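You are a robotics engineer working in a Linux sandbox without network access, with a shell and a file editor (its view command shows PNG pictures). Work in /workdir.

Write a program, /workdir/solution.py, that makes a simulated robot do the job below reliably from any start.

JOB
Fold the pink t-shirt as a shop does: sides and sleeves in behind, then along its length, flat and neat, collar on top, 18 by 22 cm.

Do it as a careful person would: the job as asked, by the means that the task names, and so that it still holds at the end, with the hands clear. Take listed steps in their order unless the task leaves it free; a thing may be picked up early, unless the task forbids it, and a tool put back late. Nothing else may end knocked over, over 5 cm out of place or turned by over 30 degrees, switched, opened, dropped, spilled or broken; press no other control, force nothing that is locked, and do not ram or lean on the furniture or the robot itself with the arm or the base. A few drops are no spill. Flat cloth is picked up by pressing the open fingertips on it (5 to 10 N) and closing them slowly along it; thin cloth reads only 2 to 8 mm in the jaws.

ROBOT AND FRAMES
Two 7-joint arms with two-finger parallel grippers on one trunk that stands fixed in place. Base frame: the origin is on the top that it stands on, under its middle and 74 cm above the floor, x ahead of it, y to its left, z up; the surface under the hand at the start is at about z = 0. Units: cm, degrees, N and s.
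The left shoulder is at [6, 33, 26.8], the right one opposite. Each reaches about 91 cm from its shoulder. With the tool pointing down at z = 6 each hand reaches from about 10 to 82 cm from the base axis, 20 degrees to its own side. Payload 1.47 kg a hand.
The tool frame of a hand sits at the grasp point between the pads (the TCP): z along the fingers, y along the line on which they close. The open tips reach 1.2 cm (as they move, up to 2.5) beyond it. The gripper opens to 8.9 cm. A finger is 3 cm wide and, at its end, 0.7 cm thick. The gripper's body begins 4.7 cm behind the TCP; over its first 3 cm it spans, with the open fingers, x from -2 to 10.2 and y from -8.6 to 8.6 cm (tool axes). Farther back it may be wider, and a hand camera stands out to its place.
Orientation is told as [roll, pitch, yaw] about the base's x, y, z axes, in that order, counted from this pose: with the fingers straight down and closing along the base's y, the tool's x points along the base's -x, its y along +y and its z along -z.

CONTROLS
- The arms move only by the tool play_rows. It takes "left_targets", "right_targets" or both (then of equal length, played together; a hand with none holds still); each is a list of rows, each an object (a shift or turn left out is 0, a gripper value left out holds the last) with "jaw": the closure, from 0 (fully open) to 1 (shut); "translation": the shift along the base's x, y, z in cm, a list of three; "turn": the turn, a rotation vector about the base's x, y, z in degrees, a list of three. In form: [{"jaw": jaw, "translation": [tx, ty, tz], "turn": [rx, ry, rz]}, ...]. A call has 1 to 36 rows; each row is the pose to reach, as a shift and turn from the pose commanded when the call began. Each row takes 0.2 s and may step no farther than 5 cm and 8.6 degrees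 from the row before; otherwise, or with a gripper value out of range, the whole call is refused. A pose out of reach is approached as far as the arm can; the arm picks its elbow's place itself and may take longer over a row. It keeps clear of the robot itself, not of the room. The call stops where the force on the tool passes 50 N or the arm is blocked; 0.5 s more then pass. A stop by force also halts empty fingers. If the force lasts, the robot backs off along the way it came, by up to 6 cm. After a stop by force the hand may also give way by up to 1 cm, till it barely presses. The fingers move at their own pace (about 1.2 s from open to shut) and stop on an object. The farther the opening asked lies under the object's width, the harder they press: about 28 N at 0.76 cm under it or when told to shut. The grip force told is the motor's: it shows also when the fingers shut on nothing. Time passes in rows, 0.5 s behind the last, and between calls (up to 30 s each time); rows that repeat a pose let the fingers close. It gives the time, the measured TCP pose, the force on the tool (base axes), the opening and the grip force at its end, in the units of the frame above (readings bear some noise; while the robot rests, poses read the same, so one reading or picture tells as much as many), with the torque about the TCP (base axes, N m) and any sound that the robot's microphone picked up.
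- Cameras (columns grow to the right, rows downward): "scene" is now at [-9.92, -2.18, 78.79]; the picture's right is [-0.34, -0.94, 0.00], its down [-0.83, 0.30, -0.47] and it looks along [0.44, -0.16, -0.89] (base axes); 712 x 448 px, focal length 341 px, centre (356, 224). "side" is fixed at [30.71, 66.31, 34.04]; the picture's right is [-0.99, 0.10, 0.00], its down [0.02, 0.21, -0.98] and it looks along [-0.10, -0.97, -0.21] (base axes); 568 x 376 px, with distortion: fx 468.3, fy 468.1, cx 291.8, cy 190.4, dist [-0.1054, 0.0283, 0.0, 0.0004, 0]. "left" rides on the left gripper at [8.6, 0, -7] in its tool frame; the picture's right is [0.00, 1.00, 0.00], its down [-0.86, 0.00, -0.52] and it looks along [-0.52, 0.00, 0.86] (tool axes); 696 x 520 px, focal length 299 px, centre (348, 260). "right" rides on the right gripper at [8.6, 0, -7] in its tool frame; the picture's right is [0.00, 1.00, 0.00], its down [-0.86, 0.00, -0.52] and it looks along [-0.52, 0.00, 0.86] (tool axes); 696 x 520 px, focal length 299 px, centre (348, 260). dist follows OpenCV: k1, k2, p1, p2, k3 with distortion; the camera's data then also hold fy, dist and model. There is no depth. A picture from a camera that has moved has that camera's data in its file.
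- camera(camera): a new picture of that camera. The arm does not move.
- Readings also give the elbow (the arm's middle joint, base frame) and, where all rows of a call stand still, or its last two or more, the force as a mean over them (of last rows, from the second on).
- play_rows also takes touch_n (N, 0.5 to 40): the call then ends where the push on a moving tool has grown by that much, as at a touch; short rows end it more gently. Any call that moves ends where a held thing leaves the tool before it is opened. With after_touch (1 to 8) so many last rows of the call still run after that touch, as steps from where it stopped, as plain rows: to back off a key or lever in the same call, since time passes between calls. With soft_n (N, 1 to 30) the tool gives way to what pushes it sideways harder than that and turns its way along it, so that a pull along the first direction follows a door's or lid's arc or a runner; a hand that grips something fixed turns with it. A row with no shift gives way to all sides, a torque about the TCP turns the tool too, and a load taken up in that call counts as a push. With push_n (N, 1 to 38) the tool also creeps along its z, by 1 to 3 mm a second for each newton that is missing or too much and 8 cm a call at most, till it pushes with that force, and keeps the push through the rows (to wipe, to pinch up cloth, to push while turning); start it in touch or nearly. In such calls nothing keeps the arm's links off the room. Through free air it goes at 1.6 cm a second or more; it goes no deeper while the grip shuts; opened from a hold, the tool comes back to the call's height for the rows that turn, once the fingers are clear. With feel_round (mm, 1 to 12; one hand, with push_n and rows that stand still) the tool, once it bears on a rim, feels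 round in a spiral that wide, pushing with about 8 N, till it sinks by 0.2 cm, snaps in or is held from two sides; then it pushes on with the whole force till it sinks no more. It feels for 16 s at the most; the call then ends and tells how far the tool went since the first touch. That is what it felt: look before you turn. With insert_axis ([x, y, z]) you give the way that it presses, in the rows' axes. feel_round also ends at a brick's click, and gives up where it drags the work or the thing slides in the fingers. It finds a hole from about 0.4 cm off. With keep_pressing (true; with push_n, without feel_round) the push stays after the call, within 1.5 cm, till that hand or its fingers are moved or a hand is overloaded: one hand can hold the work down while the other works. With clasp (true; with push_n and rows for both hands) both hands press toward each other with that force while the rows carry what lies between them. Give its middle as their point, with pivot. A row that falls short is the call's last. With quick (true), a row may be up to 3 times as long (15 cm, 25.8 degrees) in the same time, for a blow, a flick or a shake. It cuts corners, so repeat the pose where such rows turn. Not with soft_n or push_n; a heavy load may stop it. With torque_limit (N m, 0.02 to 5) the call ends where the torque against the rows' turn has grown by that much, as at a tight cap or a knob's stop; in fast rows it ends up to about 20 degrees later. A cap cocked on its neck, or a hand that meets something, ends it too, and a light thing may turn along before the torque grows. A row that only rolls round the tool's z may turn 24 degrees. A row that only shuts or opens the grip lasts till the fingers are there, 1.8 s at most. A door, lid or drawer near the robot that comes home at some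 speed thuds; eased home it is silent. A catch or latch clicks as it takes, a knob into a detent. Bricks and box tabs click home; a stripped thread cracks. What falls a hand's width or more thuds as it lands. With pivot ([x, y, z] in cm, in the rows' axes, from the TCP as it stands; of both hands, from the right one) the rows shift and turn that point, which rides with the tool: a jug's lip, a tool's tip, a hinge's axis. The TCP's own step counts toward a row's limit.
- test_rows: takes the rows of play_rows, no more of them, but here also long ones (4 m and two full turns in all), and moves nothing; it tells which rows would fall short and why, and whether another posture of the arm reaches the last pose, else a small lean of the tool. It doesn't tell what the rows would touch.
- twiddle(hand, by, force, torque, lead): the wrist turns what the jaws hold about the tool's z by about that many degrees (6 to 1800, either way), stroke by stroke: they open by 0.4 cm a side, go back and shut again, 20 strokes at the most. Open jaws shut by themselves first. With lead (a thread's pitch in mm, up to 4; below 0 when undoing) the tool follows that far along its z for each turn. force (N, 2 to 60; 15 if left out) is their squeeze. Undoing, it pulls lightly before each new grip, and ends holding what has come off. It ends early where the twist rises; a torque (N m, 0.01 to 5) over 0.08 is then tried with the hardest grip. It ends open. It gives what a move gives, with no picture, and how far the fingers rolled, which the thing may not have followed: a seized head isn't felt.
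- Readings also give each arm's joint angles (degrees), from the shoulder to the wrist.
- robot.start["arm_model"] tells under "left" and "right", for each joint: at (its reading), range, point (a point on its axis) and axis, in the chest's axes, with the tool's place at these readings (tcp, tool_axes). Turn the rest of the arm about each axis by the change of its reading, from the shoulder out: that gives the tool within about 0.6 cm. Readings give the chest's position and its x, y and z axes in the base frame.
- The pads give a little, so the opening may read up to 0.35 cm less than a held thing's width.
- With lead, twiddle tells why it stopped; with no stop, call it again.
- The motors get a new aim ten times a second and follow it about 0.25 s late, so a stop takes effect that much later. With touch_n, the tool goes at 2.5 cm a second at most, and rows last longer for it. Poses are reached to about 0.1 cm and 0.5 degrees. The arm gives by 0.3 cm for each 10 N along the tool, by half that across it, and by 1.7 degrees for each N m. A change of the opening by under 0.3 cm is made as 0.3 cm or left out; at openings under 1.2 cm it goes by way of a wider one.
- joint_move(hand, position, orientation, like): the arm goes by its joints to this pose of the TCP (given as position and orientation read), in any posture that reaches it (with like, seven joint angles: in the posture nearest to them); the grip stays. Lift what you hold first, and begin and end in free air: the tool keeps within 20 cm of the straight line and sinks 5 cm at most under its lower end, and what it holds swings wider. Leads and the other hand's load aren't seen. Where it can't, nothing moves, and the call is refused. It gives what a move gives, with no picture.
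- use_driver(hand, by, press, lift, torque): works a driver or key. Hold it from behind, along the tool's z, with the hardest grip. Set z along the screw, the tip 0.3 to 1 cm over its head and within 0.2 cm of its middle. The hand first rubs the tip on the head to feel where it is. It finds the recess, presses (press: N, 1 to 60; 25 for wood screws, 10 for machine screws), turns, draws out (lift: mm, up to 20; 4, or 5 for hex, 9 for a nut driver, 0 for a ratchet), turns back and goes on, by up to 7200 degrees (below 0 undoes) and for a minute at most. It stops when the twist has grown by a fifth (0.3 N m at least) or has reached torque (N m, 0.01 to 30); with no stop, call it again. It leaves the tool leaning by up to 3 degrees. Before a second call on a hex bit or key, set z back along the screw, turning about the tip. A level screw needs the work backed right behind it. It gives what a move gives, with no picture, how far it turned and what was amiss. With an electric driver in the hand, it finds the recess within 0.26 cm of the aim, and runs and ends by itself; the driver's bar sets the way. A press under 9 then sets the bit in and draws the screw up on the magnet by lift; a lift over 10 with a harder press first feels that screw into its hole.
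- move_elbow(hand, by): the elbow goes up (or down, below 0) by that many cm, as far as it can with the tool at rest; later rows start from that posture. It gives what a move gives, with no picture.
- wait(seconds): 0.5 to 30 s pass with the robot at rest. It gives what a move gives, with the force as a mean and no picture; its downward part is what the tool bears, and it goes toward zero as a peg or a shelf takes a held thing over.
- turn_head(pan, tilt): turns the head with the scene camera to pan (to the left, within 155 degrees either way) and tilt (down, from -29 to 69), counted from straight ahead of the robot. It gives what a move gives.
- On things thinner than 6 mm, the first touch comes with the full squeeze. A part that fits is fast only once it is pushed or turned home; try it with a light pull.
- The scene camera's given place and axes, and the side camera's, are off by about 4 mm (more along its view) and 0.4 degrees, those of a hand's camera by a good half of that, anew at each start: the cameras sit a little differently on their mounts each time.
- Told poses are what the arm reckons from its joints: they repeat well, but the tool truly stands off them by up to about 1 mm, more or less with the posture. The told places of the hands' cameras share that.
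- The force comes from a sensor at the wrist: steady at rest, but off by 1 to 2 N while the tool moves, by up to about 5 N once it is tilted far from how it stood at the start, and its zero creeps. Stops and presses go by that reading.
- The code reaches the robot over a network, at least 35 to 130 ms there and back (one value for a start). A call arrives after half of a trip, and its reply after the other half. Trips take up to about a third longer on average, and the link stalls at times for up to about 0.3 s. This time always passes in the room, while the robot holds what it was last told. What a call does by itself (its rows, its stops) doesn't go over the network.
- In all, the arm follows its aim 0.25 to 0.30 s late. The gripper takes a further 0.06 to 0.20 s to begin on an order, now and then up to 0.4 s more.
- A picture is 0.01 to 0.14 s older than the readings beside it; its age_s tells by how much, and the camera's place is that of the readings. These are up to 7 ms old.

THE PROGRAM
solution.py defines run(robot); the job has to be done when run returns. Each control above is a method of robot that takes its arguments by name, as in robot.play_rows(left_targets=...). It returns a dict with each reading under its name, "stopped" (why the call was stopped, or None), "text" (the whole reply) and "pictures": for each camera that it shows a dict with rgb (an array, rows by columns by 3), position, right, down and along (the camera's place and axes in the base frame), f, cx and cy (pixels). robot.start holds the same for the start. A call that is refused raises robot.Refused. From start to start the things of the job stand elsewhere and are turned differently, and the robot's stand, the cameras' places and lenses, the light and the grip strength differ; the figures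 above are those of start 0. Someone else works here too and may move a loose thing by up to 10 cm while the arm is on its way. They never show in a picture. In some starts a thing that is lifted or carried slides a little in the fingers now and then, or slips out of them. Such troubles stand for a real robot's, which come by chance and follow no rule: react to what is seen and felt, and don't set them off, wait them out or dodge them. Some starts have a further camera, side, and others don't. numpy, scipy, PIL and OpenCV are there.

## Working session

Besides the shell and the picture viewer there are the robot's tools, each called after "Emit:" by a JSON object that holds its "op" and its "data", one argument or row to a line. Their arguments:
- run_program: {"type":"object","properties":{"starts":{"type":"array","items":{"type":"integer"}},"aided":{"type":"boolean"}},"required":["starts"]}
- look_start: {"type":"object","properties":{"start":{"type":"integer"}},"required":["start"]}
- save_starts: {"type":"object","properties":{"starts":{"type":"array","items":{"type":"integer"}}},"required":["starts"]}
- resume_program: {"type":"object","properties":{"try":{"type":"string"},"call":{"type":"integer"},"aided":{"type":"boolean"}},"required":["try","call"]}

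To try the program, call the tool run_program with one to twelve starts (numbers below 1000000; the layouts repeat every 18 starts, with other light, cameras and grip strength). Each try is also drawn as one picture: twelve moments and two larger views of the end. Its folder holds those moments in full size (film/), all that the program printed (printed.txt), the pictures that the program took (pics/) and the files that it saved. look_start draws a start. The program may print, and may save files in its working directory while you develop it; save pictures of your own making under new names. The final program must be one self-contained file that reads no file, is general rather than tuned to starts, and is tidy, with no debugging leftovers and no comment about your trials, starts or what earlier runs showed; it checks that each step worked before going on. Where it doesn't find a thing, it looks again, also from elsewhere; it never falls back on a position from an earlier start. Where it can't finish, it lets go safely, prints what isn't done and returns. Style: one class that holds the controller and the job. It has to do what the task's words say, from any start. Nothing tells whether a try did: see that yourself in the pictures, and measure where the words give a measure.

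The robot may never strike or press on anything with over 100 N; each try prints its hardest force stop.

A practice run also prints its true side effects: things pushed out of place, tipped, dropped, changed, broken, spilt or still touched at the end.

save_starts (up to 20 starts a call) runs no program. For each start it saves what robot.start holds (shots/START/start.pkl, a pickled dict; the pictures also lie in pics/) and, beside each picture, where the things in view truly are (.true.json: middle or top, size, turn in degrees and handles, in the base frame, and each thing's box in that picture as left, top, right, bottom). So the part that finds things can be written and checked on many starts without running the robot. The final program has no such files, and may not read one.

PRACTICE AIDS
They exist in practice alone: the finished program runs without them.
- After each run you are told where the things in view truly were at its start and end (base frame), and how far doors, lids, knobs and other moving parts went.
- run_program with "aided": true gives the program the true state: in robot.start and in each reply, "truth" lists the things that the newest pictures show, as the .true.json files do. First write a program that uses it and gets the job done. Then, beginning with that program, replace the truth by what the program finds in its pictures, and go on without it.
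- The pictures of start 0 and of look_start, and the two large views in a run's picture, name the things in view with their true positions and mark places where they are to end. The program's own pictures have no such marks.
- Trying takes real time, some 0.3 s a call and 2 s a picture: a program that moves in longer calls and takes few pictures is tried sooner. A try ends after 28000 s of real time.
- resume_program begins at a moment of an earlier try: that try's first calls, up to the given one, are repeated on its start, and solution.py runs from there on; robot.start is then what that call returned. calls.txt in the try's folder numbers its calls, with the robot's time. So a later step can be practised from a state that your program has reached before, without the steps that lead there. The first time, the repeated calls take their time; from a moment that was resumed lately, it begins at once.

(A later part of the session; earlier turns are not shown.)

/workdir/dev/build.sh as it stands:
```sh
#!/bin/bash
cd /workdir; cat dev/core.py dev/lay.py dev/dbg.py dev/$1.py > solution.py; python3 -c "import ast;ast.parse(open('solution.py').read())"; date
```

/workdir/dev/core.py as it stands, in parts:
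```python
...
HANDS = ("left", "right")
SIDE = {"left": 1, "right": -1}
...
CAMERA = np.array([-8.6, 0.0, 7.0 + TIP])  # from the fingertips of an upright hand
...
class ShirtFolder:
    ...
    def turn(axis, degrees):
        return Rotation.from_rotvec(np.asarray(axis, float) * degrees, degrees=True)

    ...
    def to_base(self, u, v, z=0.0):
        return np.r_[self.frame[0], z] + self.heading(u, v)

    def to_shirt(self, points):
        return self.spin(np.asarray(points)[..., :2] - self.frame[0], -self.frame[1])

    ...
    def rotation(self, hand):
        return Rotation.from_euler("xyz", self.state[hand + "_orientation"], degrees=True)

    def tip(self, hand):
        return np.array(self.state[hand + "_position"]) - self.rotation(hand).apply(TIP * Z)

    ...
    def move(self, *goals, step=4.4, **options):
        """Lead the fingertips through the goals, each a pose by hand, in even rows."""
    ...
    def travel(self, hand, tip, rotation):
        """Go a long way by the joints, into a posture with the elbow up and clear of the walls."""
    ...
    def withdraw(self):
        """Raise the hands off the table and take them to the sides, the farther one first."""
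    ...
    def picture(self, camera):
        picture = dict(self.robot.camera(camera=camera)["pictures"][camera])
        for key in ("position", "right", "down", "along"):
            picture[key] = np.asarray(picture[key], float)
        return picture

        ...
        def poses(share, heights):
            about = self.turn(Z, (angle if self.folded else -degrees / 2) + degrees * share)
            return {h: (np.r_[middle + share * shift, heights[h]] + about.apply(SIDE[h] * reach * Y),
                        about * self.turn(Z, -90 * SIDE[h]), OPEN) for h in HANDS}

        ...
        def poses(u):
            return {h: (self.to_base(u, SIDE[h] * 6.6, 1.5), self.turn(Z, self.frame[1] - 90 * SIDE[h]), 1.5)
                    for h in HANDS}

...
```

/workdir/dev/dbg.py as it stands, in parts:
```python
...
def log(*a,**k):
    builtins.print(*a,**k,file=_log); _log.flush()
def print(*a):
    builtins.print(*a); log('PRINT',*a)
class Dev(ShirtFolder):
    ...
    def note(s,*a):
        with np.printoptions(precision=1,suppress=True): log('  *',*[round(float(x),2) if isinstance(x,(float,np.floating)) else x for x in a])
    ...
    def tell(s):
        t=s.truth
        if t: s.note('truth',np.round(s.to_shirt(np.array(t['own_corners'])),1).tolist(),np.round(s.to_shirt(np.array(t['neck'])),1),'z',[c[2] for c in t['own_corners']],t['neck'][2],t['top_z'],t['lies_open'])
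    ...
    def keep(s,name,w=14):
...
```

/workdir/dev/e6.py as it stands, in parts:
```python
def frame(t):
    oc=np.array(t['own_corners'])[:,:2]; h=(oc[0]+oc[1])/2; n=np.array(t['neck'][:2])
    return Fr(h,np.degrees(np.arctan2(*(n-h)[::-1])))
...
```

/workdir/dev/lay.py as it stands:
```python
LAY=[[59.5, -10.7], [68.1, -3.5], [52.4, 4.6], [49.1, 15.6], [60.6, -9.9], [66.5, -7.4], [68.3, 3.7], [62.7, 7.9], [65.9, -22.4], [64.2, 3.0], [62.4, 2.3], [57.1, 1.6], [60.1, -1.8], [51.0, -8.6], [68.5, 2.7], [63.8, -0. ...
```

```bash
cd /workdir; for d in runs/01[6-9]_start* runs/02[0-4]_start*; do [ -f $d/log.txt ] && echo "$(basename $d) $(head -1 $d/log.txt | cut -c1-110) | $(grep '\* truth' $d/log.txt | tail -1 | cut -c11-)"; done | cut -c1-230 | tail -70
```

```text
018_start103   * {'su': 0, 'sv': 2.0, 'spread': 0.4} | [[0.1, -2.4], [-0.8, 2.1], [8.7, -6.0], [12.0, 3.2]] [0.7 0.7] z [1.9, 1.8, 1.5, 0.8] 1.7 3.2 0.26
018_start104   * {'su': 0.4, 'sv': 2.3, 'over': 1.3} | [[0.4, -3.6], [-0.1, 1.9], [8.4, -5.6], [10.8, 3.0]] [-0.5  0.8] z [1.4, 1.6, 1.4, 0.9] 1.4 3.2 0.26
018_start105   * {'su': 0.4, 'sv': 2.95, 'over': 1.3} | [[-0.2, -2.6], [-1.1, 2.4], [8.0, -5.9], [8.9, 6.3]] [-0.3 -0.7] z [2.2, 1.7, 1.4, 0.9] 1.8 3.1 0.26
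018_start106   * {'su': 1.1, 'sv': 2.2, 'over': 1.3} | [[-0.4, -3.3], [-0.4, 1.8], [7.7, -5.7], [11.3, 2.9]] [0.7 0.5] z [1.8, 1.7, 1.6, 1.6] 1.4 3.4 0.26
018_start107   * {'su': 0, 'sv': 2.0, 'over': 1.3} | [[-0.3, -3.1], [0.0, 2.1], [8.8, -6.9], [9.0, 5.2]] [-0.5  0.4] z [1.7, 1.5, 1.4, 0.9] 1.1 2.9 0.26
018_start108   * {'su': 0.4, 'sv': 2.3, 'spread': 0.4, 'over': 1.3} | [[-1.0, -3.0], [-0.9, 2.4], [8.2, -5.7], [8.3, 4.5]] [0.5 0.4] z [1.7, 1.8, 1.5, 0.9] 1.2 3.0 0.26
018_start109   * {'su': 0.4, 'sv': 2.95, 'spread': 0.4, 'over': 1.3} | [[-0.4, -3.2], [-0.1, 1.9], [7.7, -5.6], [8.5, 4.3]] [0.5 0.6] z [1.7, 1.6, 1.7, 0.9] 1.5 3.3 0.27
018_start110   * {'su': 1.1, 'sv': 2.2, 'spread': 0.4, 'over': 1.3} | [[-0.2, -1.4], [-0.6, 1.9], [8.0, -6.4], [11.0, 2.7]] [-0.1  1.2] z [1.6, 1.7, 1.7, 1.8] 1.8 3.4 0.24
018_start111   * {'su': 0, 'sv': 2.0, 'spread': 0.4, 'over': 1.3} | [[-0.6, -2.9], [-1.2, 1.5], [9.6, -6.3], [12.2, 1.5]] [-0.  1.] z [1.6, 1.7, 1.4, 0.5] 1.8 3.2 0.27
019_start112   * {'arc': 0.88} | [[-1.1, -3.7], [-2.8, 1.7], [8.7, -5.1], [11.0, 0.6]] [0.8 0.9] z [1.6, 1.9, 1.5, 0.5] 1.2 3.4 0.28
019_start113   * {'arc': 0.88} | [[-0.0, -1.6], [0.1, 2.1], [8.7, -7.3], [11.2, 2.9]] [0.9 0.7] z [1.7, 1.2, 1.8, 1.8] 0.8 3.6 0.25
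019_start114   * {'arc': 0.88} | [[-0.5, -2.9], [-1.0, 1.9], [8.5, -6.2], [9.2, 4.1]] [0.7 0.5] z [1.6, 1.9, 1.6, 1.1] 1.6 3.0 0.27
019_start115   * {'arc': 1.0} | [[-0.6, -2.5], [-0.7, 1.6], [7.0, -3.6], [9.9, 6.0]] [ 0.3 -0. ] z [2.5, 1.6, 1.3, 0.9] 1.8 3.1 0.26
019_start116   * {'arc': 1.0} | [[-0.6, -2.2], [-0.5, 1.8], [7.0, -7.0], [12.9, 0.0]] [-0.1 -0.7] z [1.7, 1.8, 1.9, 1.9] 1.7 3.5 0.26
019_start117   * {'arc': 1.0} | [[-0.5, -2.4], [-0.7, 2.1], [6.8, -6.3], [9.7, 3.6]] [-0.8 -0.4] z [1.8, 1.7, 1.8, 0.9] 1.8 3.3 0.25
019_start118   * {'order': -1} | [[-0.5, -2.3], [-1.3, 1.9], [8.0, -4.6], [5.6, 5.2]] [-0.6  0.7] z [2.1, 1.8, 0.9, 1.5] 1.8 3.4 0.26
019_start119   * {'order': -1} | [[0.4, -2.2], [0.3, 3.4], [8.2, -4.6], [7.0, 5.4]] [-0.1 -0.4] z [1.2, 1.5, 0.9, 1.8] 1.2 2.9 0.27
019_start120   * {'order': -1} | [[0.4, -2.5], [-0.3, 3.9], [10.9, -4.7], [7.6, 5.9]] [-0.5  0.7] z [1.5, 1.1, 1.0, 1.4] 0.8 3.1 0.27
019_start121   * {'arc': 0.8, 'along': 3.4} | [[-0.7, -2.0], [-0.9, 1.8], [8.3, -6.8], [9.9, 3.1]] [-0.4  0.1] z [1.9, 1.8, 1.7, 1.0] 1.6 3.2 0.26
019_start122   * {'arc': 0.8, 'along': 3.4} | [[0.7, -1.6], [0.4, 1.6], [7.7, -5.7], [11.7, 2.4]] [0.2 0.8] z [1.8, 1.4, 1.6, 1.6] 1.8 3.5 0.25
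019_start123   * {'arc': 0.8, 'along': 3.4} | [[-0.6, -2.3], [-0.8, 2.0], [7.2, -6.4], [11.0, 2.7]] [0.3 0.2] z [1.8, 1.7, 1.9, 1.7] 1.3 3.4 0.25
020_start124   * {'arc': 0.58} | [[-0.1, -4.1], [-0.4, 1.9], [6.9, -3.0], [9.1, 3.1]] [-0.1  0.9] z [1.6, 1.6, 1.2, 1.0] 1.4 2.9 0.27
020_start125   * {'arc': 0.58} | [[0.1, -3.1], [1.2, 1.8], [6.9, -5.2], [13.3, 0.5]] [ 0.4 -0.1] z [1.8, 1.7, 2.0, 0.8] 0.7 3.3 0.26
020_start126   * {'arc': 0.58} | [[0.1, -4.1], [1.1, 2.2], [6.7, -5.4], [10.5, 1.7]] [-0.3 -0.1] z [1.1, 1.6, 1.4, 0.5] 0.9 3.3 0.26
020_start127   * {'arc': 0.58, 'along': 3.6} | [[-0.7, -4.5], [-1.3, 1.7], [7.0, -5.3], [11.7, 2.8]] [0.4 0.6] z [2.0, 1.7, 2.1, 0.8] 1.0 3.0 0.27
020_start128   * {'arc': 0.58, 'along': 3.6} | [[-0.4, -3.3], [-0.0, 1.9], [7.5, -6.0], [10.2, 4.0]] [ 0.1 -0.1] z [1.6, 1.4, 1.5, 0.9] 1.4 3.2 0.27
020_start129   * {'arc': 0.58, 'along': 3.6} | [[0.4, -3.8], [1.4, 2.1], [7.4, -5.6], [11.1, 3.7]] [0.1 0.1] z [1.1, 1.5, 1.7, 0.8] 0.9 3.4 0.26
020_start130   * {'order': -1, 'arc': 0.62, 'along': 4.0} | [[0.9, -2.8], [0.2, 3.8], [9.0, -4.0], [6.5, 5.9]] [-0.5  0.2] z [1.0, 1.1, 0.9, 1.5] 0.8 3.1 0.27
020_start131   * {'order': -1, 'arc': 0.62, 'along': 4.0} | [[-1.0, -2.0], [-1.4, 1.7], [12.9, -0.6], [7.7, 5.5]] [0.4 1.1] z [1.6, 1.7, 0.5, 2.3] 1.5 3.2 0.27
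020_start132   * {'order': -1, 'arc': 0.62, 'along': 4.0} | [[0.2, -2.6], [-0.6, 2.8], [8.4, -5.0], [6.8, 5.4]] [0.1 0.9] z [1.3, 1.8, 0.9, 1.5] 1.4 3.4 0.26
020_start133   * {'arc': 0.44, 'along': 4.0} | [[-0.0, -3.9], [0.7, 1.8], [7.7, -4.3], [13.1, 1.9]] [ 1.1 -0.3] z [1.4, 1.6, 2.3, 1.6] 0.9 3.3 0.27
020_start134   * {'arc': 0.44, 'along': 4.0} | [[-0.9, -2.6], [-0.4, 1.6], [6.9, -4.6], [11.1, 1.2]] [ 0.5 -0.3] z [1.5, 1.6, 1.7, 0.5] 1.1 3.0 0.28
020_start135   * {'arc': 0.44, 'along': 4.0} | [[-0.0, -4.1], [0.6, 2.3], [7.6, -5.0], [11.7, 1.1]] [-0.   0.5] z [1.1, 1.6, 1.7, 1.1] 1.1 3.2 0.26
021_start136   * (1, 'left', 0.16, 1) | [[-0.2, -16.0], [-0.1, 16.1], [33.6, 25.3], [34.4, -24.6]] [43.1  0.8] z [0.2, 0.2, 0.3, 0.2] 0.2 1.3 1.0
021_start137   * (1, 'left', 0.4, 1) | [[-0.6, -16.0], [-0.0, 15.6], [33.9, 23.2], [34.2, -24.9]] [42.7  0.4] z [0.2, 0.4, 1.1, 0.2] 0.2 2.4 1.0
021_start138   * (1, 'left', 0.4, 0) | [[0.1, -16.7], [0.1, 7.0], [32.0, 21.8], [34.8, -25.1]] [43.2  0.3] z [0.2, 2.1, 1.2, 0.2] 0.2 2.6 0.93
021_start139   * (1, 'left', 0.7, 0) | [[0.1, -16.8], [0.7, 2.6], [36.3, 4.9], [34.4, -25.3]] [43.3 -0.1] z [0.2, 1.8, 1.8, 0.2] 0.2 2.8 0.81
021_start140   * (1, 'right', 0.02, 1) | [[0.0, -16.7], [0.5, 1.7], [34.3, -5.9], [34.8, -25.2]] [43.2  0.3] z [0.2, 1.5, 1.0, 0.2] 0.2 2.0 0.78
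021_start141   * (1, 'right', 0.4, 1) | [[-0.7, -16.1], [0.3, 15.3], [34.3, 24.6], [33.8, -25.4]] [42.9 -0.2] z [0.2, 0.2, 0.2, 0.2] 0.2 1.7 1.0
021_start142   * (1, 'right', 0.4, 0) | [[-0.2, -16.7], [4.2, 15.4], [35.9, -2.7], [34.5, -25.0]] [42.9  0.3] z [0.2, 0.5, 1.7, 0.2] 0.2 3.8 0.82
021_start143   * (1, 'right', 0.7, 1) | [[0.9, -14.9], [5.2, 4.3], [34.2, 26.7], [35.6, -22.8]] [43.8  2.6] z [0.2, 1.6, 0.2, 0.2] 0.2 2.1 0.98
021_start144   * (3, 'left', 0.02, 1) | [[-0.5, -3.3], [0.0, 2.0], [6.6, -5.7], [8.3, 3.5]] [-0.3 -0.4] z [1.8, 1.8, 1.6, 0.9] 1.1 3.1 0.26
021_start145   * (3, 'left', 0.35, 1) | [[0.4, -3.2], [1.0, 2.4], [35.5, -5.3], [34.8, 4.5]] [42.5 -1.8] z [1.8, 1.6, 1.9, 1.8] 0.2 3.0 0.5
021_start146   * (3, 'left', 0.65, 1) | [[0.1, -2.9], [0.5, 2.7], [33.9, -6.8], [34.5, 5.8]] [43.2 -0.7] z [2.3, 1.8, 1.4, 2.2] 0.2 2.8 0.52
021_start147   * (3, 'left', 0.65, 0) | [[-2.6, -0.1], [-1.4, 3.6], [8.5, -7.1], [12.4, 3.8]] [2.7 0.3] z [1.6, 1.6, 1.6, 0.9] 0.9 3.5 0.28
022_start148   * (1, 'left', 0.4) | [[-0.4, -2.9], [-1.1, 1.5], [8.5, -5.3], [12.0, 1.1]] [0.1 0.4] z [2.4, 1.7, 1.6, 1.6] 1.7 3.2 0.26
022_start149   * (1, 'right', 0.03) | [[-0.4, -3.1], [-0.2, 1.1], [7.2, -5.5], [12.8, 2.1]] [ 0.2 -1. ] z [2.6, 1.7, 2.1, 1.5] 2.2 3.3 0.26
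022_start150   * (2, 'right', 0.03) | [[0.5, -1.4], [0.5, 2.0], [7.2, -5.4], [9.0, 4.4]] [0.1 0.6] z [1.6, 1.5, 1.6, 0.9] 1.5 3.1 0.26
022_start151   * (2, 'left', 0.4) | [[-0.7, -4.0], [0.4, 0.4], [8.5, -5.2], [9.3, 4.3]] [0.6 0.6] z [1.2, 1.3, 1.4, 0.9] 1.6 3.0 0.27
022_start152   * (3, 'left', 0.02) | [[0.0, -16.7], [0.5, 1.4], [36.0, -4.1], [34.7, -25.3]] [43.2 -0. ] z [0.2, 1.8, 0.6, 0.3] 0.2 2.6 0.78
022_start153   * (3, 'right', 0.35) | [[0.1, -4.3], [0.5, 2.1], [6.8, -6.6], [10.9, 1.4]] [-0.9 -0.2] z [1.1, 1.6, 1.5, 0.7] 0.6 3.1 0.26
022_start154   * (2, 'right', 0.55) | [[0.5, -5.4], [-0.1, 2.6], [10.4, -4.2], [13.0, -5.8]] [0.1 2.1] z [1.5, 1.6, 0.5, 0.5] 1.3 3.2 0.32
022_start155   * (3, 'right', 0.55) | [[-2.1, -4.1], [-3.1, -0.2], [13.2, -3.2], [13.6, 7.6]] [ 3.2 -0.8] z [1.7, 1.8, 1.8, 0.9] 1.7 4.7 0.28
022_start156   * (1, (-3, 9), 15) | [[0.6, -1.4], [0.9, 2.2], [8.1, -7.3], [10.2, 1.7]] [-0.2  0.2] z [1.7, 1.4, 1.7, 1.6] 0.7 3.2 0.26
022_start157   * (2, (-4, -8), -15) | [[0.1, -3.8], [0.6, 2.1], [7.4, -6.0], [11.7, 1.2]] [ 0.3 -0. ] z [1.2, 1.3, 2.0, 1.5] 0.7 3.1 0.26
022_start158   * (3, (3, 9), 15) | [[0.1, -3.6], [0.9, 1.7], [7.2, -6.1], [12.6, 1.0]] [0.1 0. ] z [1.6, 1.7, 2.0, 0.5] 1.3 2.9 0.25
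022_start159   * (3, (-7, -7), -10) | [[-0.3, -4.0], [0.6, 2.3], [6.9, -5.9], [9.5, 3.8]] [-0.2 -0.1] z [1.1, 1.6, 1.5, 0.9] 0.8 3.5 0.26
023_start152 [travel] t=109.7  | l [37.9  1.1 48.5] Fz 0.2 gap 8.88 e 31 j [37, -8, 14, 83, -12, 94, 49] | [[-0.9, -2.0], [-0.1, 2.3], [6.8, -3.1], [10.5, 6.1]] [-0.1 -1.4] z [1.3, 1.4, 1.6, 1.0] 1.4 3.0 0.26
024_start160   * {'open': 3.2, 'reach': 6, 'dz': -0.2} | [[0.5, -2.6], [0.7, 2.7], [7.6, -5.9], [13.1, 0.5]] [-0.   0.3] z [1.1, 1.8, 1.7, 1.2] 1.3 3.2 0.26
024_start161   * {'open': 3.2, 'reach': 6, 'dz': -0.2} | [[0.5, -2.1], [0.2, 2.7], [7.3, -5.6], [10.9, 3.7]] [-0.2 -0.2] z [1.5, 1.6, 1.4, 0.8] 1.5 3.3 0.26
024_start162   * {'open': 3.2, 'reach': 6, 'dz': -0.2} | [[-0.6, -4.4], [-0.5, 1.8], [7.3, -5.8], [12.0, 1.4]] [-0.1  0.5] z [1.2, 1.7, 2.0, 1.3] 1.2 3.0 0.26
024_start163   * {'open': 3.2, 'reach': 6, 'dz': -0.2} | [[-0.3, -2.7], [0.7, 1.9], [6.9, -5.6], [11.6, 1.9]] [ 2.6 -0. ] z [2.0, 1.6, 2.2, 1.5] 0.6 3.3 0.25
024_start164   * {'h1': 1.7, 'h2': 2.4, 'reach': 6.5, 'dz': 0} | [[-0.6, -3.3], [0.2, 2.5], [7.4, -5.8], [12.7, 0.9]] [-0.2  0.1] z [1.6, 1.5, 1.6, 0.5] 1.1 3.2 0.26
024_start165   * {'h1': 1.7, 'h2': 2.4, 'reach': 6.5, 'dz': 0} | [[-0.6, -3.3], [-0.4, 1.9], [7.4, -6.0], [11.6, 2.4]] [-0.1  0.5] z [1.8, 1.7, 1.6, 0.8] 1.2 3.2 0.26
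024_start166   * {'h1': 1.7, 'h2': 2.4, 'reach': 6.5, 'dz': 0} | [[-0.1, -2.2], [0.6, 1.9], [7.1, -6.1], [11.8, 1.8]] [-0. -0.] z [1.3, 1.6, 2.0, 1.4] 1.2 3.4 0.25
024_start167   * {'h1': 1.7, 'h2': 2.4, 'reach': 6.5, 'dz': 0} | [[0.2, -3.8], [0.5, 2.3], [7.3, -6.3], [10.4, 3.6]] [-0.5 -0.1] z [1.1, 1.6, 1.6, 0.9] 0.9 3.0 0.27
024_start168   * {'up': 0.8, 'retreat': 2.0, 'reach': 6, 'dz': -0.2} | [[-0.2, -2.9], [0.3, 3.3], [7.6, -6.3], [11.7, 1.9]] [ 0.4 -0.4] z [1.8, 1.8, 1.8, 0.8] 1.0 3.2 0.26
024_start169   * {'up': 0.8, 'retreat': 2.0, 'reach': 6, 'dz': -0.2} | [[1.8, -3.1], [0.3, 2.1], [8.2, -6.0], [11.7, 1.9]] [1.3 0.1] z [1.7, 1.6, 1.7, 1.3] 0.6 3.3 0.25
024_start170   * {'up': 0.8, 'retreat': 2.0, 'reach': 6, 'dz': -0.2} | [[0.1, -1.9], [0.8, 1.9], [7.1, -5.5], [11.7, 1.9]] [2.4 0.7] z [1.6, 1.7, 2.1, 1.1] 0.8 3.4 0.26
024_start171   * {'up': 0.8, 'retreat': 2.0, 'reach': 6, 'dz': -0.2} | [[0.6, -2.0], [0.7, 3.2], [8.0, -5.6], [12.4, 0.9]] [-0.1 -0. ] z [1.5, 1.2, 1.4, 1.6] 0.9 3.2 0.26
```

```bash
cd /workdir; cat dev/mont.py; for d in 032_start5024 031_start5010 032_start5018; do echo $d; ls runs/$d/pics | grep png | tr '\n' ' '; echo; done; sed -n '60,92p' runs/032_start5024/calls.txt | tr '\n' ';'; sed -n '/top_b\|tops/,/packet/p' runs/032_start5024/log.txt | cut -c1-200 | sed 's/ e [-0-9]* j \[[^]]*\]//g'
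```

```text
import sys,glob,cv2,numpy as np,os
# usage: mont.py rundir cols width name-patterns...
d=sys.argv[1]; cols=int(sys.argv[2]); w=int(sys.argv[3])
fs=[]
for p in sys.argv[4:]:
    fs+=sorted(glob.glob(f'{d}/pics/{p}.png')) or sorted(glob.glob(f'{d}/{p}.png'))
ims=[]
for f in fs:
    im=cv2.imread(f); im=cv2.resize(im,(w,int(w*im.shape[0]/im.shape[1])),interpolation=cv2.INTER_AREA if w<im.shape[1] else cv2.INTER_CUBIC)
    cv2.putText(im,os.path.basename(f)[:-4],(5,18),0,.6,(0,255,255),2); ims.append(im)
H=max(i.shape[0] for i in ims)
ims=[np.pad(i,((0,H-i.shape[0]),(0,0),(0,0))) for i in ims]
while len(ims)%cols: ims.append(np.zeros_like(ims[0]))
cv2.imwrite('/workdir/m0.png',np.vstack([np.hstack(ims[i:i+cols]) for i in range(0,len(ims),cols)]))
032_start5024
000_left.png 000_right.png 000_scene.png 000_side.png 005_scene.png 008_left.png 012_left.png 018_left.png 019_right.png 031_left.png 038_left.png 039_right.png 055_left.png 062_left.png 063_right.png 079_left.png 086_left.png 087_right.png 094_left.png 095_right.png 106_left.png 132_left.png 135_side.png 
031_start5010
000_left.png 000_right.png 000_scene.png 000_side.png 005_scene.png 008_left.png 012_left.png 018_left.png 019_right.png 031_left.png 038_left.png 039_right.png 055_left.png 062_left.png 063_right.png 080_left.png 087_left.png 088_right.png 095_left.png 096_right.png 118_left.png 
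032_start5018
000_left.png 000_right.png 000_scene.png 000_side.png 005_scene.png 008_left.png 012_left.png 018_left.png 019_right.png 031_left.png 037_left.png 038_right.png 055_left.png 061_left.png 062_right.png 079_left.png 086_left.png 087_right.png 094_left.png 095_right.png 105_left.png 132_left.png 134_side.png 
60 96.3 s joint_move;61 98.4 s joint_move;62 99.7 s play_rows;63 99.8 s camera;64 102.0 s joint_move;65 105.6 s joint_move;66 109.2 s joint_move;67 110.7 s play_rows;68 110.8 s camera;69 110.9 s camera;70 112.1 s play_rows;71 113.5 s play_rows;72 115.1 s play_rows;73 116.1 s play_rows;74 118.9 s play_rows;75 119.0 s camera;76 119.1 s camera;77 120.5 s play_rows;78 121.9 s play_rows;79 123.3 s play_rows;80 124.5 s play_rows;81 127.3 s joint_move;82 130.3 s joint_move;83 132.3 s joint_move;84 133.7 s play_rows;85 133.7 s camera;86 135.8 s joint_move;87 139.4 s joint_move;88 142.9 s joint_move;89 144.5 s play_rows;90 145.5 s play_rows;91 146.5 s play_rows;92 148.1 s play_rows;  * tops [42.6  8.1] [44.2  5.5] [44.2 -5.4] [42.4 -8.3]
[travel] t=102.0  | l [34. 34. 25.] Fz -0.1 gap 8.89
[travel] t=105.6  | r [56.  -9.  12.4] Fz 0.0 gap 3.2
[travel] t=109.2  | l [56.2 10.5 12.4] Fz -0.3 gap 8.89
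[hover] t=110.7  | l [56.2  7.5  4.9] Fz 0.0 gap 3.43 | r [55.9 -6.1  4.9] Fz -0.2 gap 3.48
[press] t=112.1  | l [56.3  7.6  0.7] Fz -0.5 gap 3.43 | r [56.  -6.1  0.7] Fz -0.5 gap 3.48
[press] t=113.5  | l [56.4  7.5  0.2] Fz 9.2 gap 3.48 | r [56.1 -6.1  0.3] Fz 8.3 gap 3.51
[pinch] t=115.1  | l [55.3  6.6  0.4] Fz 6.6 gap 0.39 | r [55.1 -5.1  0.4] Fz 7.8 gap 0.52
[follow] t=116.1  | l [53.6  6.6  3.9] Fz -0.3 gap 0.39 | r [53.3 -5.2  3.9] Fz -0.5 gap 0.44
[follow] t=118.9  | l [20.9  7.1  8. ] Fz -0.4 gap 0.36 | r [20.8 -4.9  8. ] Fz -0.3 gap 0.39
[follow] t=120.5  | l [16.9  7.2  2.5] Fz 0.2 gap 0.36 | r [17.  -4.9  2.3] Fz 0.1 gap 0.39
[lay_down] t=121.9  | l [16.9  7.1  2.3] Fz -0.4 gap 5.04 | r [17.  -4.8  2.5] Fz -0.1 gap 5.04
[lay_down] t=123.3  | l [12.7  9.3  2.3] Fz -0.1 gap 5.04 | r [12.6 -6.8  2.2] Fz -0.3 gap 5.04
[withdraw] t=124.5  | l [18.  10.3 11. ] Fz -0.2 gap 5.04 | r [18.  -7.9 11. ] Fz -0.4 gap 5.04
[travel] t=127.3  | l [34.  34.1 25. ] Fz 0.0 gap 5.04
[travel] t=130.3  | r [ 34. -34.  25.] Fz -0.2 gap 5.04
[travel] t=132.3  | l [32.3  1.  48.4] Fz -0.1 gap 5.04
[overhead] t=133.7  | l [32.2  1.  48.4] Fz -0.5 gap 8.89
  * packet 17.9 by 20.8 cm and fills 93% of that rectangle shift [-1.2  0.3]
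```

```bash
cd /workdir; cat > dev/e16.py <<'E'
class Dev2(Dev):
    tracing=False
    def trace(s,tag,cam='left'):
        p=s.picture(cam); t=s.truth
        m=(s.tip('left')+s.tip('right'))/2
        s.note('TR',tag,'hand u,z',s.to_shirt(m)[0],m[2],'span',np.linalg.norm(s.tip('left')-s.tip('right')),'neck',s.to_shirt(np.array(t['neck'])),t['neck'][2],'hem',s.to_shirt(np.array(t['own_corners'][:2]))[:,0])
        cv2.imwrite(f'tr_{tag}.png',p['rgb'][:,:,::-1])
    def fold_length(s):
        s.tracing=True; s.k=0; super().fold_length()
    def carry(s,arc,a,b):
        if not s.tracing: return super().carry(arc,a,b)
        if b==1:
            for k,(x,y) in enumerate(zip((.78,.835,.89,.945),(.835,.89,.945,1))):
                super().carry(arc,x,y); s.trace(f'c{k}')
        else:
            super().carry(arc,a,b); s.trace('a' if b<.5 else 'b')
    def lay_down(s,poses,openings,strokes):
        if not s.tracing: return super().lay_down(poses,openings,strokes)
        s.move({h: (tip, rotation, openings[h]) for h, (tip, rotation, _) in poses.items()}); s.trace('d')
        s.move({h: (tip + strokes[h], rotation, None) for h, (tip, rotation, _) in poses.items()}, step=1.5); s.trace('e')
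    def measure_packet(s,tol):
        f=s.frame; r=super().measure_packet(tol); s.note('packet',r,'shift',s.frame[0]-f[0]); s.tell(); s.keep('y' if tol>3 else 'z'); return r
def run(robot):
    s=Dev2(robot); log('  * nominal'); s.run()
E
bash dev/build.sh e16
```

```text
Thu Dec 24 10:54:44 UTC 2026
```

Emit:
{"op": "run_program", "data": {
  "starts": [5024,5010,5006,163,170,5018],
  "aided": true
}}

```text
start 5024: the program ran to its end; ended at 178 s after 120 calls; force stops 0; side effects: none; picture: runs/033_start5024/film.png
truly, at the start (base frame, cm): pink t-shirt middle [33.1, -1.6, 0.2], its own corners (two of the hem, then the upper outer ends) [[16.1, -24.5, 0.2], [6.0, 7.2, 0.2], [36.4, 25.9, 0.3], [51.7, -22.2, 0.3]], the middle of its top edge [52.4, 4.6, 0.2], 100% lying open
truly, at the end (base frame, cm): pink t-shirt middle [25.1, 0.8, 1.1], its own corners (two of the hem, then the upper outer ends) [[14.3, -2.7, 1.1], [15.1, 3.1, 1.7], [21.7, -5.1, 1.5], [24.2, 4.8, 0.9]], the middle of its top edge [16.7, 1.5, 0.5], 27% lying open
The packet measures 18.5 by 20.9 cm and fills 95% of that rectangle.
The shirt is folded.

start 5010: the program ran to its end; ended at 185 s after 120 calls; force stops 0; side effects: none; picture: runs/033_start5010/film.png
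truly, at the start (base frame, cm): pink t-shirt middle [48.2, 0.9, 0.2], its own corners (two of the hem, then the upper outer ends) [[27.6, -18.8, 0.2], [23.0, 14.2, 0.2], [56.1, 27.5, 0.3], [63.0, -22.5, 0.3]], the middle of its top edge [68.3, 3.7, 0.2], 100% lying open
truly, at the end (base frame, cm): pink t-shirt middle [30.3, 0.7, 1.2], its own corners (two of the hem, then the upper outer ends) [[19.2, -2.7, 1.7], [20.0, 2.6, 1.7], [27.6, -5.1, 1.5], [32.2, 2.5, 1.4]], the middle of its top edge [20.3, 0.5, 1.2], 27% lying open
The packet measures 18.6 by 21.2 cm and fills 93% of that rectangle.
The shirt is folded.

start 5006: the program ran to its end; ended at 187 s after 120 calls; force stops 0; side effects: none; picture: runs/033_start5006/film.png
truly, at the start (base frame, cm): pink t-shirt middle [33.1, -1.6, 0.2], its own corners (two of the hem, then the upper outer ends) [[16.1, -24.5, 0.2], [6.0, 7.2, 0.2], [36.4, 25.9, 0.3], [51.7, -22.2, 0.3]], the middle of its top edge [52.4, 4.6, 0.2], 100% lying open
truly, at the end (base frame, cm): pink t-shirt middle [24.7, 0.6, 1.2], its own corners (two of the hem, then the upper outer ends) [[14.1, -2.3, 1.9], [14.9, 2.8, 1.6], [21.6, -5.1, 1.5], [24.6, 4.3, 0.8]], the middle of its top edge [14.0, 0.3, 1.7], 26% lying open
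The packet measures 18.7 by 21.9 cm and fills 92% of that rectangle.
The shirt is folded.

start 163: the program ran to its end; ended at 185 s after 120 calls; force stops 0; side effects: none; picture: runs/033_start163/film.png
truly, at the start (base frame, cm): pink t-shirt middle [47.9, -2.0, 0.2], its own corners (two of the hem, then the upper outer ends) [[23.6, -17.0, 0.2], [26.0, 16.2, 0.2], [61.2, 22.3, 0.3], [57.6, -28.0, 0.3]], the middle of its top edge [68.1, -3.5, 0.2], 100% lying open
truly, at the end (base frame, cm): pink t-shirt middle [29.9, 0.4, 1.2], its own corners (two of the hem, then the upper outer ends) [[19.0, -1.6, 1.8], [19.6, 2.6, 1.7], [26.4, -5.2, 2.0], [32.2, 1.4, 1.3]], the middle of its top edge [20.0, 0.2, 1.0], 26% lying open
The packet measures 18.7 by 21.2 cm and fills 93% of that rectangle.
The shirt is folded.

start 170: the program ran to its end; ended at 179 s after 120 calls; force stops 0; side effects: none; picture: runs/033_start170/film.png
truly, at the start (base frame, cm): pink t-shirt middle [46.9, -15.5, 0.2], its own corners (two of the hem, then the upper outer ends) [[19.4, -23.3, 0.2], [30.8, 8.0, 0.2], [66.3, 4.3, 0.3], [49.0, -43.1, 0.4]], the middle of its top edge [65.9, -22.4, 0.2], 100% lying open
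truly, at the end (base frame, cm): pink t-shirt middle [30.8, 0.8, 1.3], its own corners (two of the hem, then the upper outer ends) [[20.5, -0.9, 1.6], [21.2, 3.2, 1.7], [27.3, -5.0, 1.7], [31.9, 2.0, 1.6]], the middle of its top edge [20.2, 1.0, 1.6], 26% lying open
The packet measures 18.7 by 21.5 cm and fills 91% of that rectangle.
The shirt is folded.

start 5018: the program ran to its end; ended at 181 s after 120 calls; force stops 0; side effects: none; picture: runs/033_start5018/film.png
truly, at the start (base frame, cm): pink t-shirt middle [48.2, 1.8, 0.2], its own corners (two of the hem, then the upper outer ends) [[25.8, -15.8, 0.2], [24.4, 17.4, 0.2], [58.6, 27.5, 0.3], [60.7, -22.8, 0.2]], the middle of its top edge [68.5, 2.7, 0.2], 100% lying open
truly, at the end (base frame, cm): pink t-shirt middle [29.8, 1.3, 1.2], its own corners (two of the hem, then the upper outer ends) [[19.2, -2.7, 1.5], [19.4, 2.7, 1.5], [27.0, -4.6, 1.5], [30.7, 3.1, 1.1]], the middle of its top edge [19.3, 0.9, 1.3], 26% lying open
The packet measures 18.5 by 22.1 cm and fills 91% of that rectangle.
The shirt is folded.
```

```bash
cd /workdir; for d in runs/033_start*; do echo $d; grep 'TR' $d/log.txt | cut -c8-; done; python3 - <<'E'
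import cv2,numpy as np
rows=[]
for s in (5024,5010,5006):
    rows.append(np.hstack([cv2.resize(cv2.imread(f'/workdir/runs/033_start{s}/tr_{t}.png')[120:420,150:550],(320,240)) for t in ('a','b','c1','c3','e')]))
cv2.imwrite('/workdir/m0.png',np.vstack(rows))
E
```

```text
runs/033_start163
a hand u,z 39.29 3.9 span 12.33 neck [41.2 -0.6] 4.7 hem [0.5 0.9]
b hand u,z 6.68 8.01 span 12.61 neck [ 5.2 -0.3] 9.1 hem [0.5 0.8]
c0 hand u,z 4.61 7.29 span 12.67 neck [ 2.9 -0.4] 8.2 hem [-0.1  0.2]
c1 hand u,z 2.92 6.31 span 12.3 neck [ 0.9 -0.4] 7.0 hem [-0.9 -0.6]
c2 hand u,z 1.7 5.05 span 12.66 neck [-0.3 -0.5] 5.8 hem [-1.5 -1.2]
c3 hand u,z 2.82 2.4 span 12.46 neck [ 0.7 -0.5] 3.3 hem [-1.1 -0.4]
d hand u,z 2.78 2.38 span 12.56 neck [ 0.4 -0.3] 2.1 hem [-0.8 -0.1]
e hand u,z -3.06 2.19 span 18.11 neck [-0.1 -0.5] 0.9 hem [-1.1 -0.4]
runs/033_start170
a hand u,z 39.25 3.98 span 12.37 neck [41.4 -0.4] 2.4 hem [0.6 0.8]
b hand u,z 6.72 7.96 span 12.62 neck [ 9.1 -0.1] 7.5 hem [0.5 0.7]
c0 hand u,z 4.62 7.25 span 12.54 neck [ 7.  -0.1] 6.8 hem [0.4 0.6]
c1 hand u,z 2.88 6.36 span 12.61 neck [5.2 0. ] 6.1 hem [0.  0.3]
c2 hand u,z 1.73 4.97 span 12.55 neck [4.1 0. ] 4.7 hem [-0.2  0.1]
c3 hand u,z 2.8 2.48 span 12.65 neck [4.6 0. ] 3.2 hem [0.1 0.7]
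d hand u,z 2.84 2.4 span 12.56 neck [ 6.1 -0.1] 2.6 hem [0.8 1.6]
e hand u,z -3.06 2.18 span 18.11 neck [ 0.3 -0. ] 1.4 hem [0.6 1.2]
runs/033_start5006
a hand u,z 39.7 4.01 span 11.89 neck [41.8 -0.1] 2.5 hem [0.6 1.2]
b hand u,z 6.75 8.08 span 12.07 neck [9.2 0.3] 7.6 hem [0.6 1.2]
c0 hand u,z 4.52 7.36 span 11.98 neck [6.9 0.2] 6.9 hem [0.4 1. ]
c1 hand u,z 2.87 6.37 span 12.18 neck [5.2 0.3] 6.2 hem [0.  0.6]
c2 hand u,z 1.69 5.1 span 11.99 neck [4.  0.3] 4.9 hem [-0.3  0.3]
c3 hand u,z 2.77 2.39 span 12.11 neck [4.7 0.3] 2.9 hem [0.1 1. ]
d hand u,z 2.68 2.43 span 12.06 neck [6.  0.2] 2.6 hem [0.2 1.2]
e hand u,z -1.33 2.11 span 16.0 neck [-0.   0.2] 1.4 hem [0.  0.8]
runs/033_start5010
a hand u,z 39.29 3.96 span 12.01 neck [41.8 -0.6] 3.7 hem [0.2 0.9]
b hand u,z 6.69 7.99 span 12.36 neck [5.7 0.1] 8.7 hem [0.2 0.8]
c0 hand u,z 4.54 7.29 span 12.4 neck [3.4 0.1] 7.9 hem [-0.2  0.3]
c1 hand u,z 2.9 6.32 span 12.33 neck [1.5 0.1] 6.8 hem [-1.  -0.5]
c2 hand u,z 1.78 4.98 span 12.46 neck [0.4 0.1] 5.5 hem [-1.2 -0.8]
c3 hand u,z 2.75 2.44 span 12.44 neck [1.1 0. ] 3.2 hem [-1.  0.]
d hand u,z 2.8 2.38 span 12.34 neck [1.5 0.1] 3.0 hem [-0.8  0.4]
e hand u,z -3.11 2.19 span 17.79 neck [0.4 0.1] 1.2 hem [-0.8  0.1]
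runs/033_start5018
a hand u,z 39.58 3.98 span 11.38 neck [41.6 -0.1] 3.8 hem [0.5 1. ]
b hand u,z 6.58 8.05 span 11.67 neck [4.9 0.1] 8.5 hem [0.5 1. ]
c0 hand u,z 4.41 7.31 span 11.46 neck [2.6 0.2] 7.7 hem [0.2 0.6]
c1 hand u,z 2.66 6.37 span 11.67 neck [0.8 0.2] 6.8 hem [-0.6 -0.4]
c2 hand u,z 1.69 5.11 span 11.55 neck [-0.3  0.2] 5.3 hem [-0.8 -0.6]
c3 hand u,z 2.6 2.4 span 11.65 neck [0.6 0.2] 2.7 hem [-0.6 -0.2]
d hand u,z 2.59 2.38 span 11.49 neck [0.1 0.1] 1.3 hem [-0.5 -0.3]
e hand u,z -3.24 2.18 span 17.11 neck [-0.6 -0.1] 1.0 hem [-0.9 -0.6]
runs/033_start5024
a hand u,z 39.07 3.97 span 12.03 neck [41.5 -0.1] 2.9 hem [0.3 0.7]
b hand u,z 6.62 7.94 span 12.22 neck [8.4 0.4] 8.3 hem [0.3 0.7]
c0 hand u,z 4.5 7.31 span 12.35 neck [6.  0.4] 7.7 hem [0.3 0.7]
c1 hand u,z 2.83 6.28 span 12.28 neck [4.  0.4] 6.4 hem [0.2 0.5]
c2 hand u,z 1.71 5.05 span 12.23 neck [1.  0.3] 2.7 hem [-0.1  0.4]
c3 hand u,z 2.73 2.36 span 12.37 neck [1.8 0.5] 1.5 hem [0.1 0.9]
d hand u,z 2.71 2.42 span 12.24 neck [2.3 0.6] 1.3 hem [0.2 1.2]
e hand u,z -1.56 2.22 span 16.37 neck [2.6 0.6] 0.6 hem [0.  0.7]
```

View /workdir/m0.png

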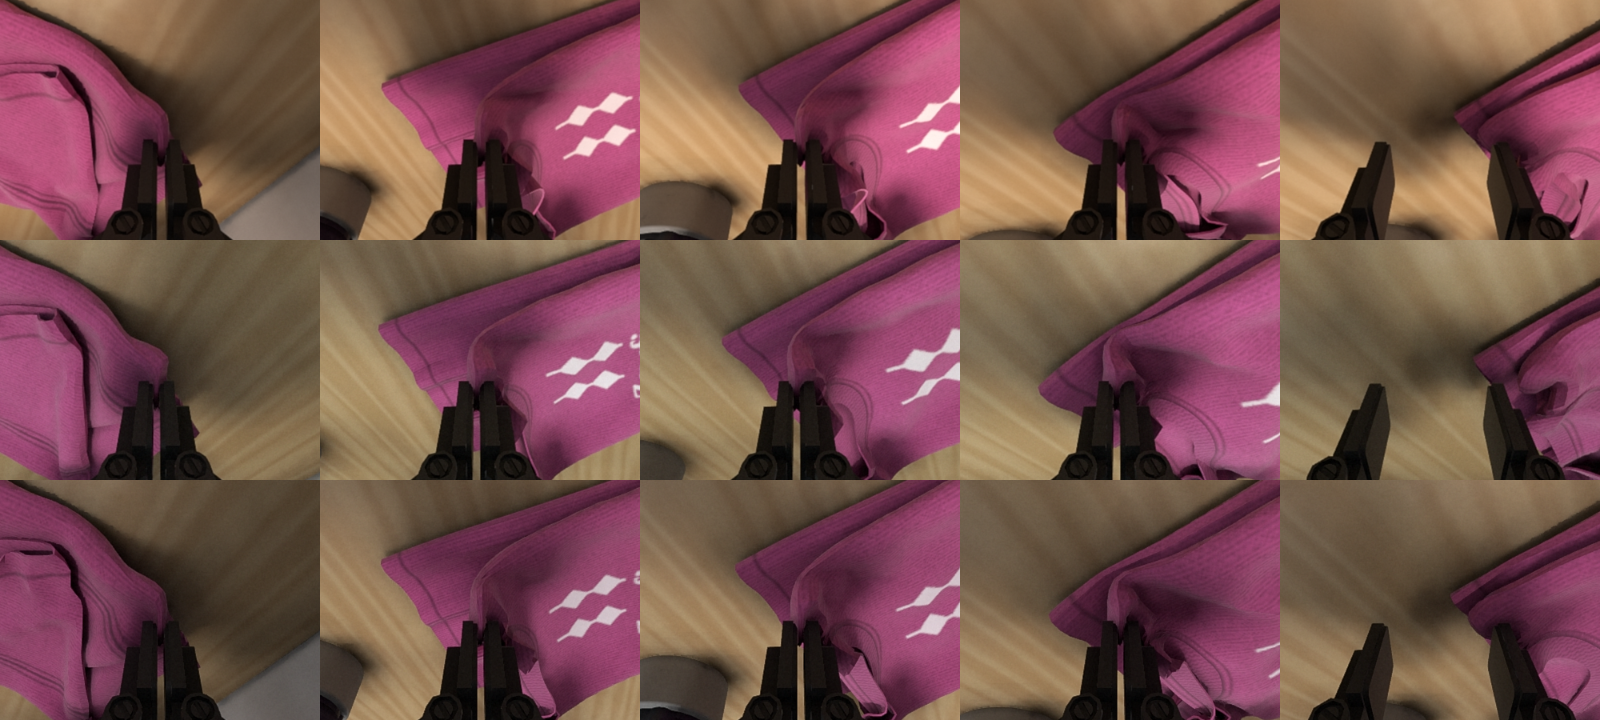

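```bash
cd /workdir; for s in 5024 5006 163 170 5010; do echo $s; sed -n '70,92p' runs/033_start$s/calls.txt | tr '\n' ';'; echo; grep -B1 'TR c2' runs/033_start$s/log.txt | cut -c1-60; done
cat > dev/e17.py <<'E'
class End(Dev):
    def setup(s):
        l,r=s.tip('left'),s.tip('right'); s.picture('left')
        c=np.array(s.truth['own_corners'][:2])[:,:2]
        s.frame=(np.array([c[:,0].mean(),(l[1]+r[1])/2]),0.0); s.p0={h:(s.tip(h),s.rotation(h),None) for h in HANDS}
        s.trace('c2',False)
    def trace(s,tag,pic=True):
        if pic: s.picture('left')
        t=s.truth; m=(s.tip('left')+s.tip('right'))/2
        with np.printoptions(precision=1,suppress=True): builtins.print(tag,'hand',np.r_[s.to_shirt(m)[0],m[2]],'neck',np.r_[s.to_shirt(np.array(t['neck']))[0],t['neck'][2]],'hem',s.to_shirt(np.array(t['own_corners'][:2]))[:,0],'top',t['top_z'])
    def at(s,du,z,dv=0,op=None,pitch=0):
        return {h:(np.r_[p[0]+du,p[1]+SIDE[h]*dv,z],s.turn(Y,pitch)*r,op) for h,(p,r,_) in s.p0.items()}
    def go(s,tag,*a,step=1.5,**k):
        s.move(s.at(*a,**k),step=step); s.trace(tag)
    def closeup(s):
        s.withdraw(); rot=s.turn(Z,180)*s.turn(Y,17); c=s.to_base(3,0)
        tip=np.r_[c[0]+9,c[1],27]-rot.apply(CAMERA); s.travel('left',tip,rot); s.trace('end')
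        cv2.imwrite('close.png',s.last['rgb'][:,:,::-1])
E
cat > dev/v.py <<'E'
def run(robot):
    s=End(robot); s.setup()
    s.go('down',0,2.4); s.go('back',1.6,2.0); s.go('open',1.6,2.3,op=5.0); s.go('stroke',-2.7,2.2,2.0); s.closeup()
E
cat dev/core.py dev/lay.py dev/dbg.py dev/e17.py dev/v.py > solution.py
```

```text
5024
70 111.1 s play_rows;71 112.5 s play_rows;72 114.1 s play_rows;73 115.3 s play_rows;74 115.3 s camera;75 118.2 s play_rows;76 118.2 s camera;77 118.3 s camera;78 118.4 s camera;79 119.2 s play_rows;80 119.3 s camera;81 120.1 s play_rows;82 120.2 s camera;83 121.0 s play_rows;84 121.1 s camera;85 122.0 s play_rows;86 122.0 s camera;87 123.4 s play_rows;88 123.5 s camera;89 124.9 s play_rows;90 124.9 s camera;91 126.2 s play_rows;92 129.1 s joint_move;
[follow] t=121.0  | l [16.   7.1  5. ] Fz 0.0 gap 0.39 e 39 
  * TR c2 hand u,z 1.71 5.05 span 12.23 neck [1.  0.3] 2.7 h
5006
70 117.5 s play_rows;71 119.0 s play_rows;72 120.6 s play_rows;73 121.7 s play_rows;74 121.8 s camera;75 124.7 s play_rows;76 124.8 s camera;77 124.9 s camera;78 125.0 s camera;79 126.0 s play_rows;80 126.1 s camera;81 127.0 s play_rows;82 127.1 s camera;83 128.0 s play_rows;84 128.0 s camera;85 128.9 s play_rows;86 129.0 s camera;87 130.5 s play_rows;88 130.6 s camera;89 131.8 s play_rows;90 131.9 s camera;91 134.0 s play_rows;92 136.9 s joint_move;
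[follow] t=128.0  | l [15.6  6.3  5.1] Fz -0.5 gap 0.27 e 39
  * TR c2 hand u,z 1.69 5.1 span 11.99 neck [4.  0.3] 4.9 he
163
70 115.5 s play_rows;71 117.0 s play_rows;72 118.6 s play_rows;73 120.5 s play_rows;74 120.6 s camera;75 123.5 s play_rows;76 123.6 s camera;77 123.7 s camera;78 123.8 s camera;79 124.7 s play_rows;80 124.8 s camera;81 126.5 s play_rows;82 126.6 s camera;83 127.5 s play_rows;84 127.6 s camera;85 128.4 s play_rows;86 128.6 s camera;87 130.0 s play_rows;88 130.1 s camera;89 131.8 s play_rows;90 131.9 s camera;91 133.1 s play_rows;92 136.2 s joint_move;
[follow] t=127.5  | l [21.7  7.   5.1] Fz 0.4 gap 0.4 e 36 j
  * TR c2 hand u,z 1.7 5.05 span 12.66 neck [-0.3 -0.5] 5.8 
170
70 114.3 s play_rows;71 115.8 s play_rows;72 117.4 s play_rows;73 118.4 s play_rows;74 118.5 s camera;75 121.3 s play_rows;76 121.4 s camera;77 121.5 s camera;78 121.6 s camera;79 122.4 s play_rows;80 122.5 s camera;81 123.3 s play_rows;82 123.3 s camera;83 124.4 s play_rows;84 124.5 s camera;85 125.3 s play_rows;86 125.3 s camera;87 126.7 s play_rows;88 126.8 s camera;89 128.4 s play_rows;90 128.5 s camera;91 129.7 s play_rows;92 132.7 s joint_move;
[follow] t=124.4  | l [21.7  7.3  5. ] Fz -0.3 gap 0.36 e 36
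  * TR c2 hand u,z 1.73 4.97 span 12.55 neck [4.1 0. ] 4.7 h
5010
70 117.4 s play_rows;71 118.8 s play_rows;72 120.4 s play_rows;73 122.0 s play_rows;74 122.2 s camera;75 125.1 s play_rows;76 125.2 s camera;77 125.3 s camera;78 125.4 s camera;79 126.2 s play_rows;80 126.3 s camera;81 127.2 s play_rows;82 127.3 s camera;83 128.2 s play_rows;84 128.3 s camera;85 129.1 s play_rows;86 129.2 s camera;87 130.6 s play_rows;88 130.7 s camera;89 132.3 s play_rows;90 132.4 s camera;91 133.8 s play_rows;92 136.8 s joint_move;
[follow] t=128.2  | l [21.7  6.8  4.9] Fz 0.3 gap 0.32 e 36 
  * TR c2 hand u,z 1.78 4.98 span 12.46 neck [0.4 0.1] 5.5 h
```

Emit:
{"op": "resume_program", "data": {
  "try": "033_start5024",
  "call": 84,
  "aided": true
}}

```text
start 5024: the program ran to its end; ended at 136 s after 14 calls; force stops 0; side effects: none; picture: runs/034_start5024/film.png
truly, at the start (base frame, cm): pink t-shirt middle [33.1, -1.6, 0.2], its own corners (two of the hem, then the upper outer ends) [[16.1, -24.5, 0.2], [6.0, 7.2, 0.2], [36.4, 25.9, 0.3], [51.7, -22.2, 0.3]], the middle of its top edge [52.4, 4.6, 0.2], 100% lying open
truly, at the end (base frame, cm): pink t-shirt middle [26.0, 0.7, 1.2], its own corners (two of the hem, then the upper outer ends) [[15.4, -2.7, 1.1], [16.2, 3.0, 1.7], [22.5, -5.2, 1.6], [25.3, 4.7, 0.9]], the middle of its top edge [16.8, 1.4, 1.2], 26% lying open
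c2 hand [1.5 5.1] neck [0.9 2.7] hem [-0.2  0.2] top 6.4
down hand [1.5 2.4] neck [1.1 1.2] hem [-0.2  0.4] top 3.8
back hand [3.1 2. ] neck [2.4 1.3] hem [1.1 1.8] top 3.5
open hand [3.1 2.3] neck [3.2 1.2] hem [1.1 2.2] top 3.8
stroke hand [-1.2  2.2] neck [2.4 1.2] hem [1.  1.8] top 3.9
end hand [13.  20.2] neck [2.4 1.2] hem [1.  1.8] top 3.9
```

```bash
cd /workdir; ls runs/034_start5024/pics; python3 dev/mont.py runs/034_start5024 3 530 '0*[1-9]_left' '0[1-9]0_left'
```

```text
105_left.json
105_left.png
106_left.json
106_left.png
108_left.json
108_left.png
110_left.json
110_left.png
112_left.json
112_left.png
114_left.json
114_left.png
121_left.json
121_left.pngTraceback (most recent call last):
  File "/workdir/dev/mont.py", line 11, in <module>
    H=max(i.shape[0] for i in ims)
ValueError: max() iterable argument is empty
```

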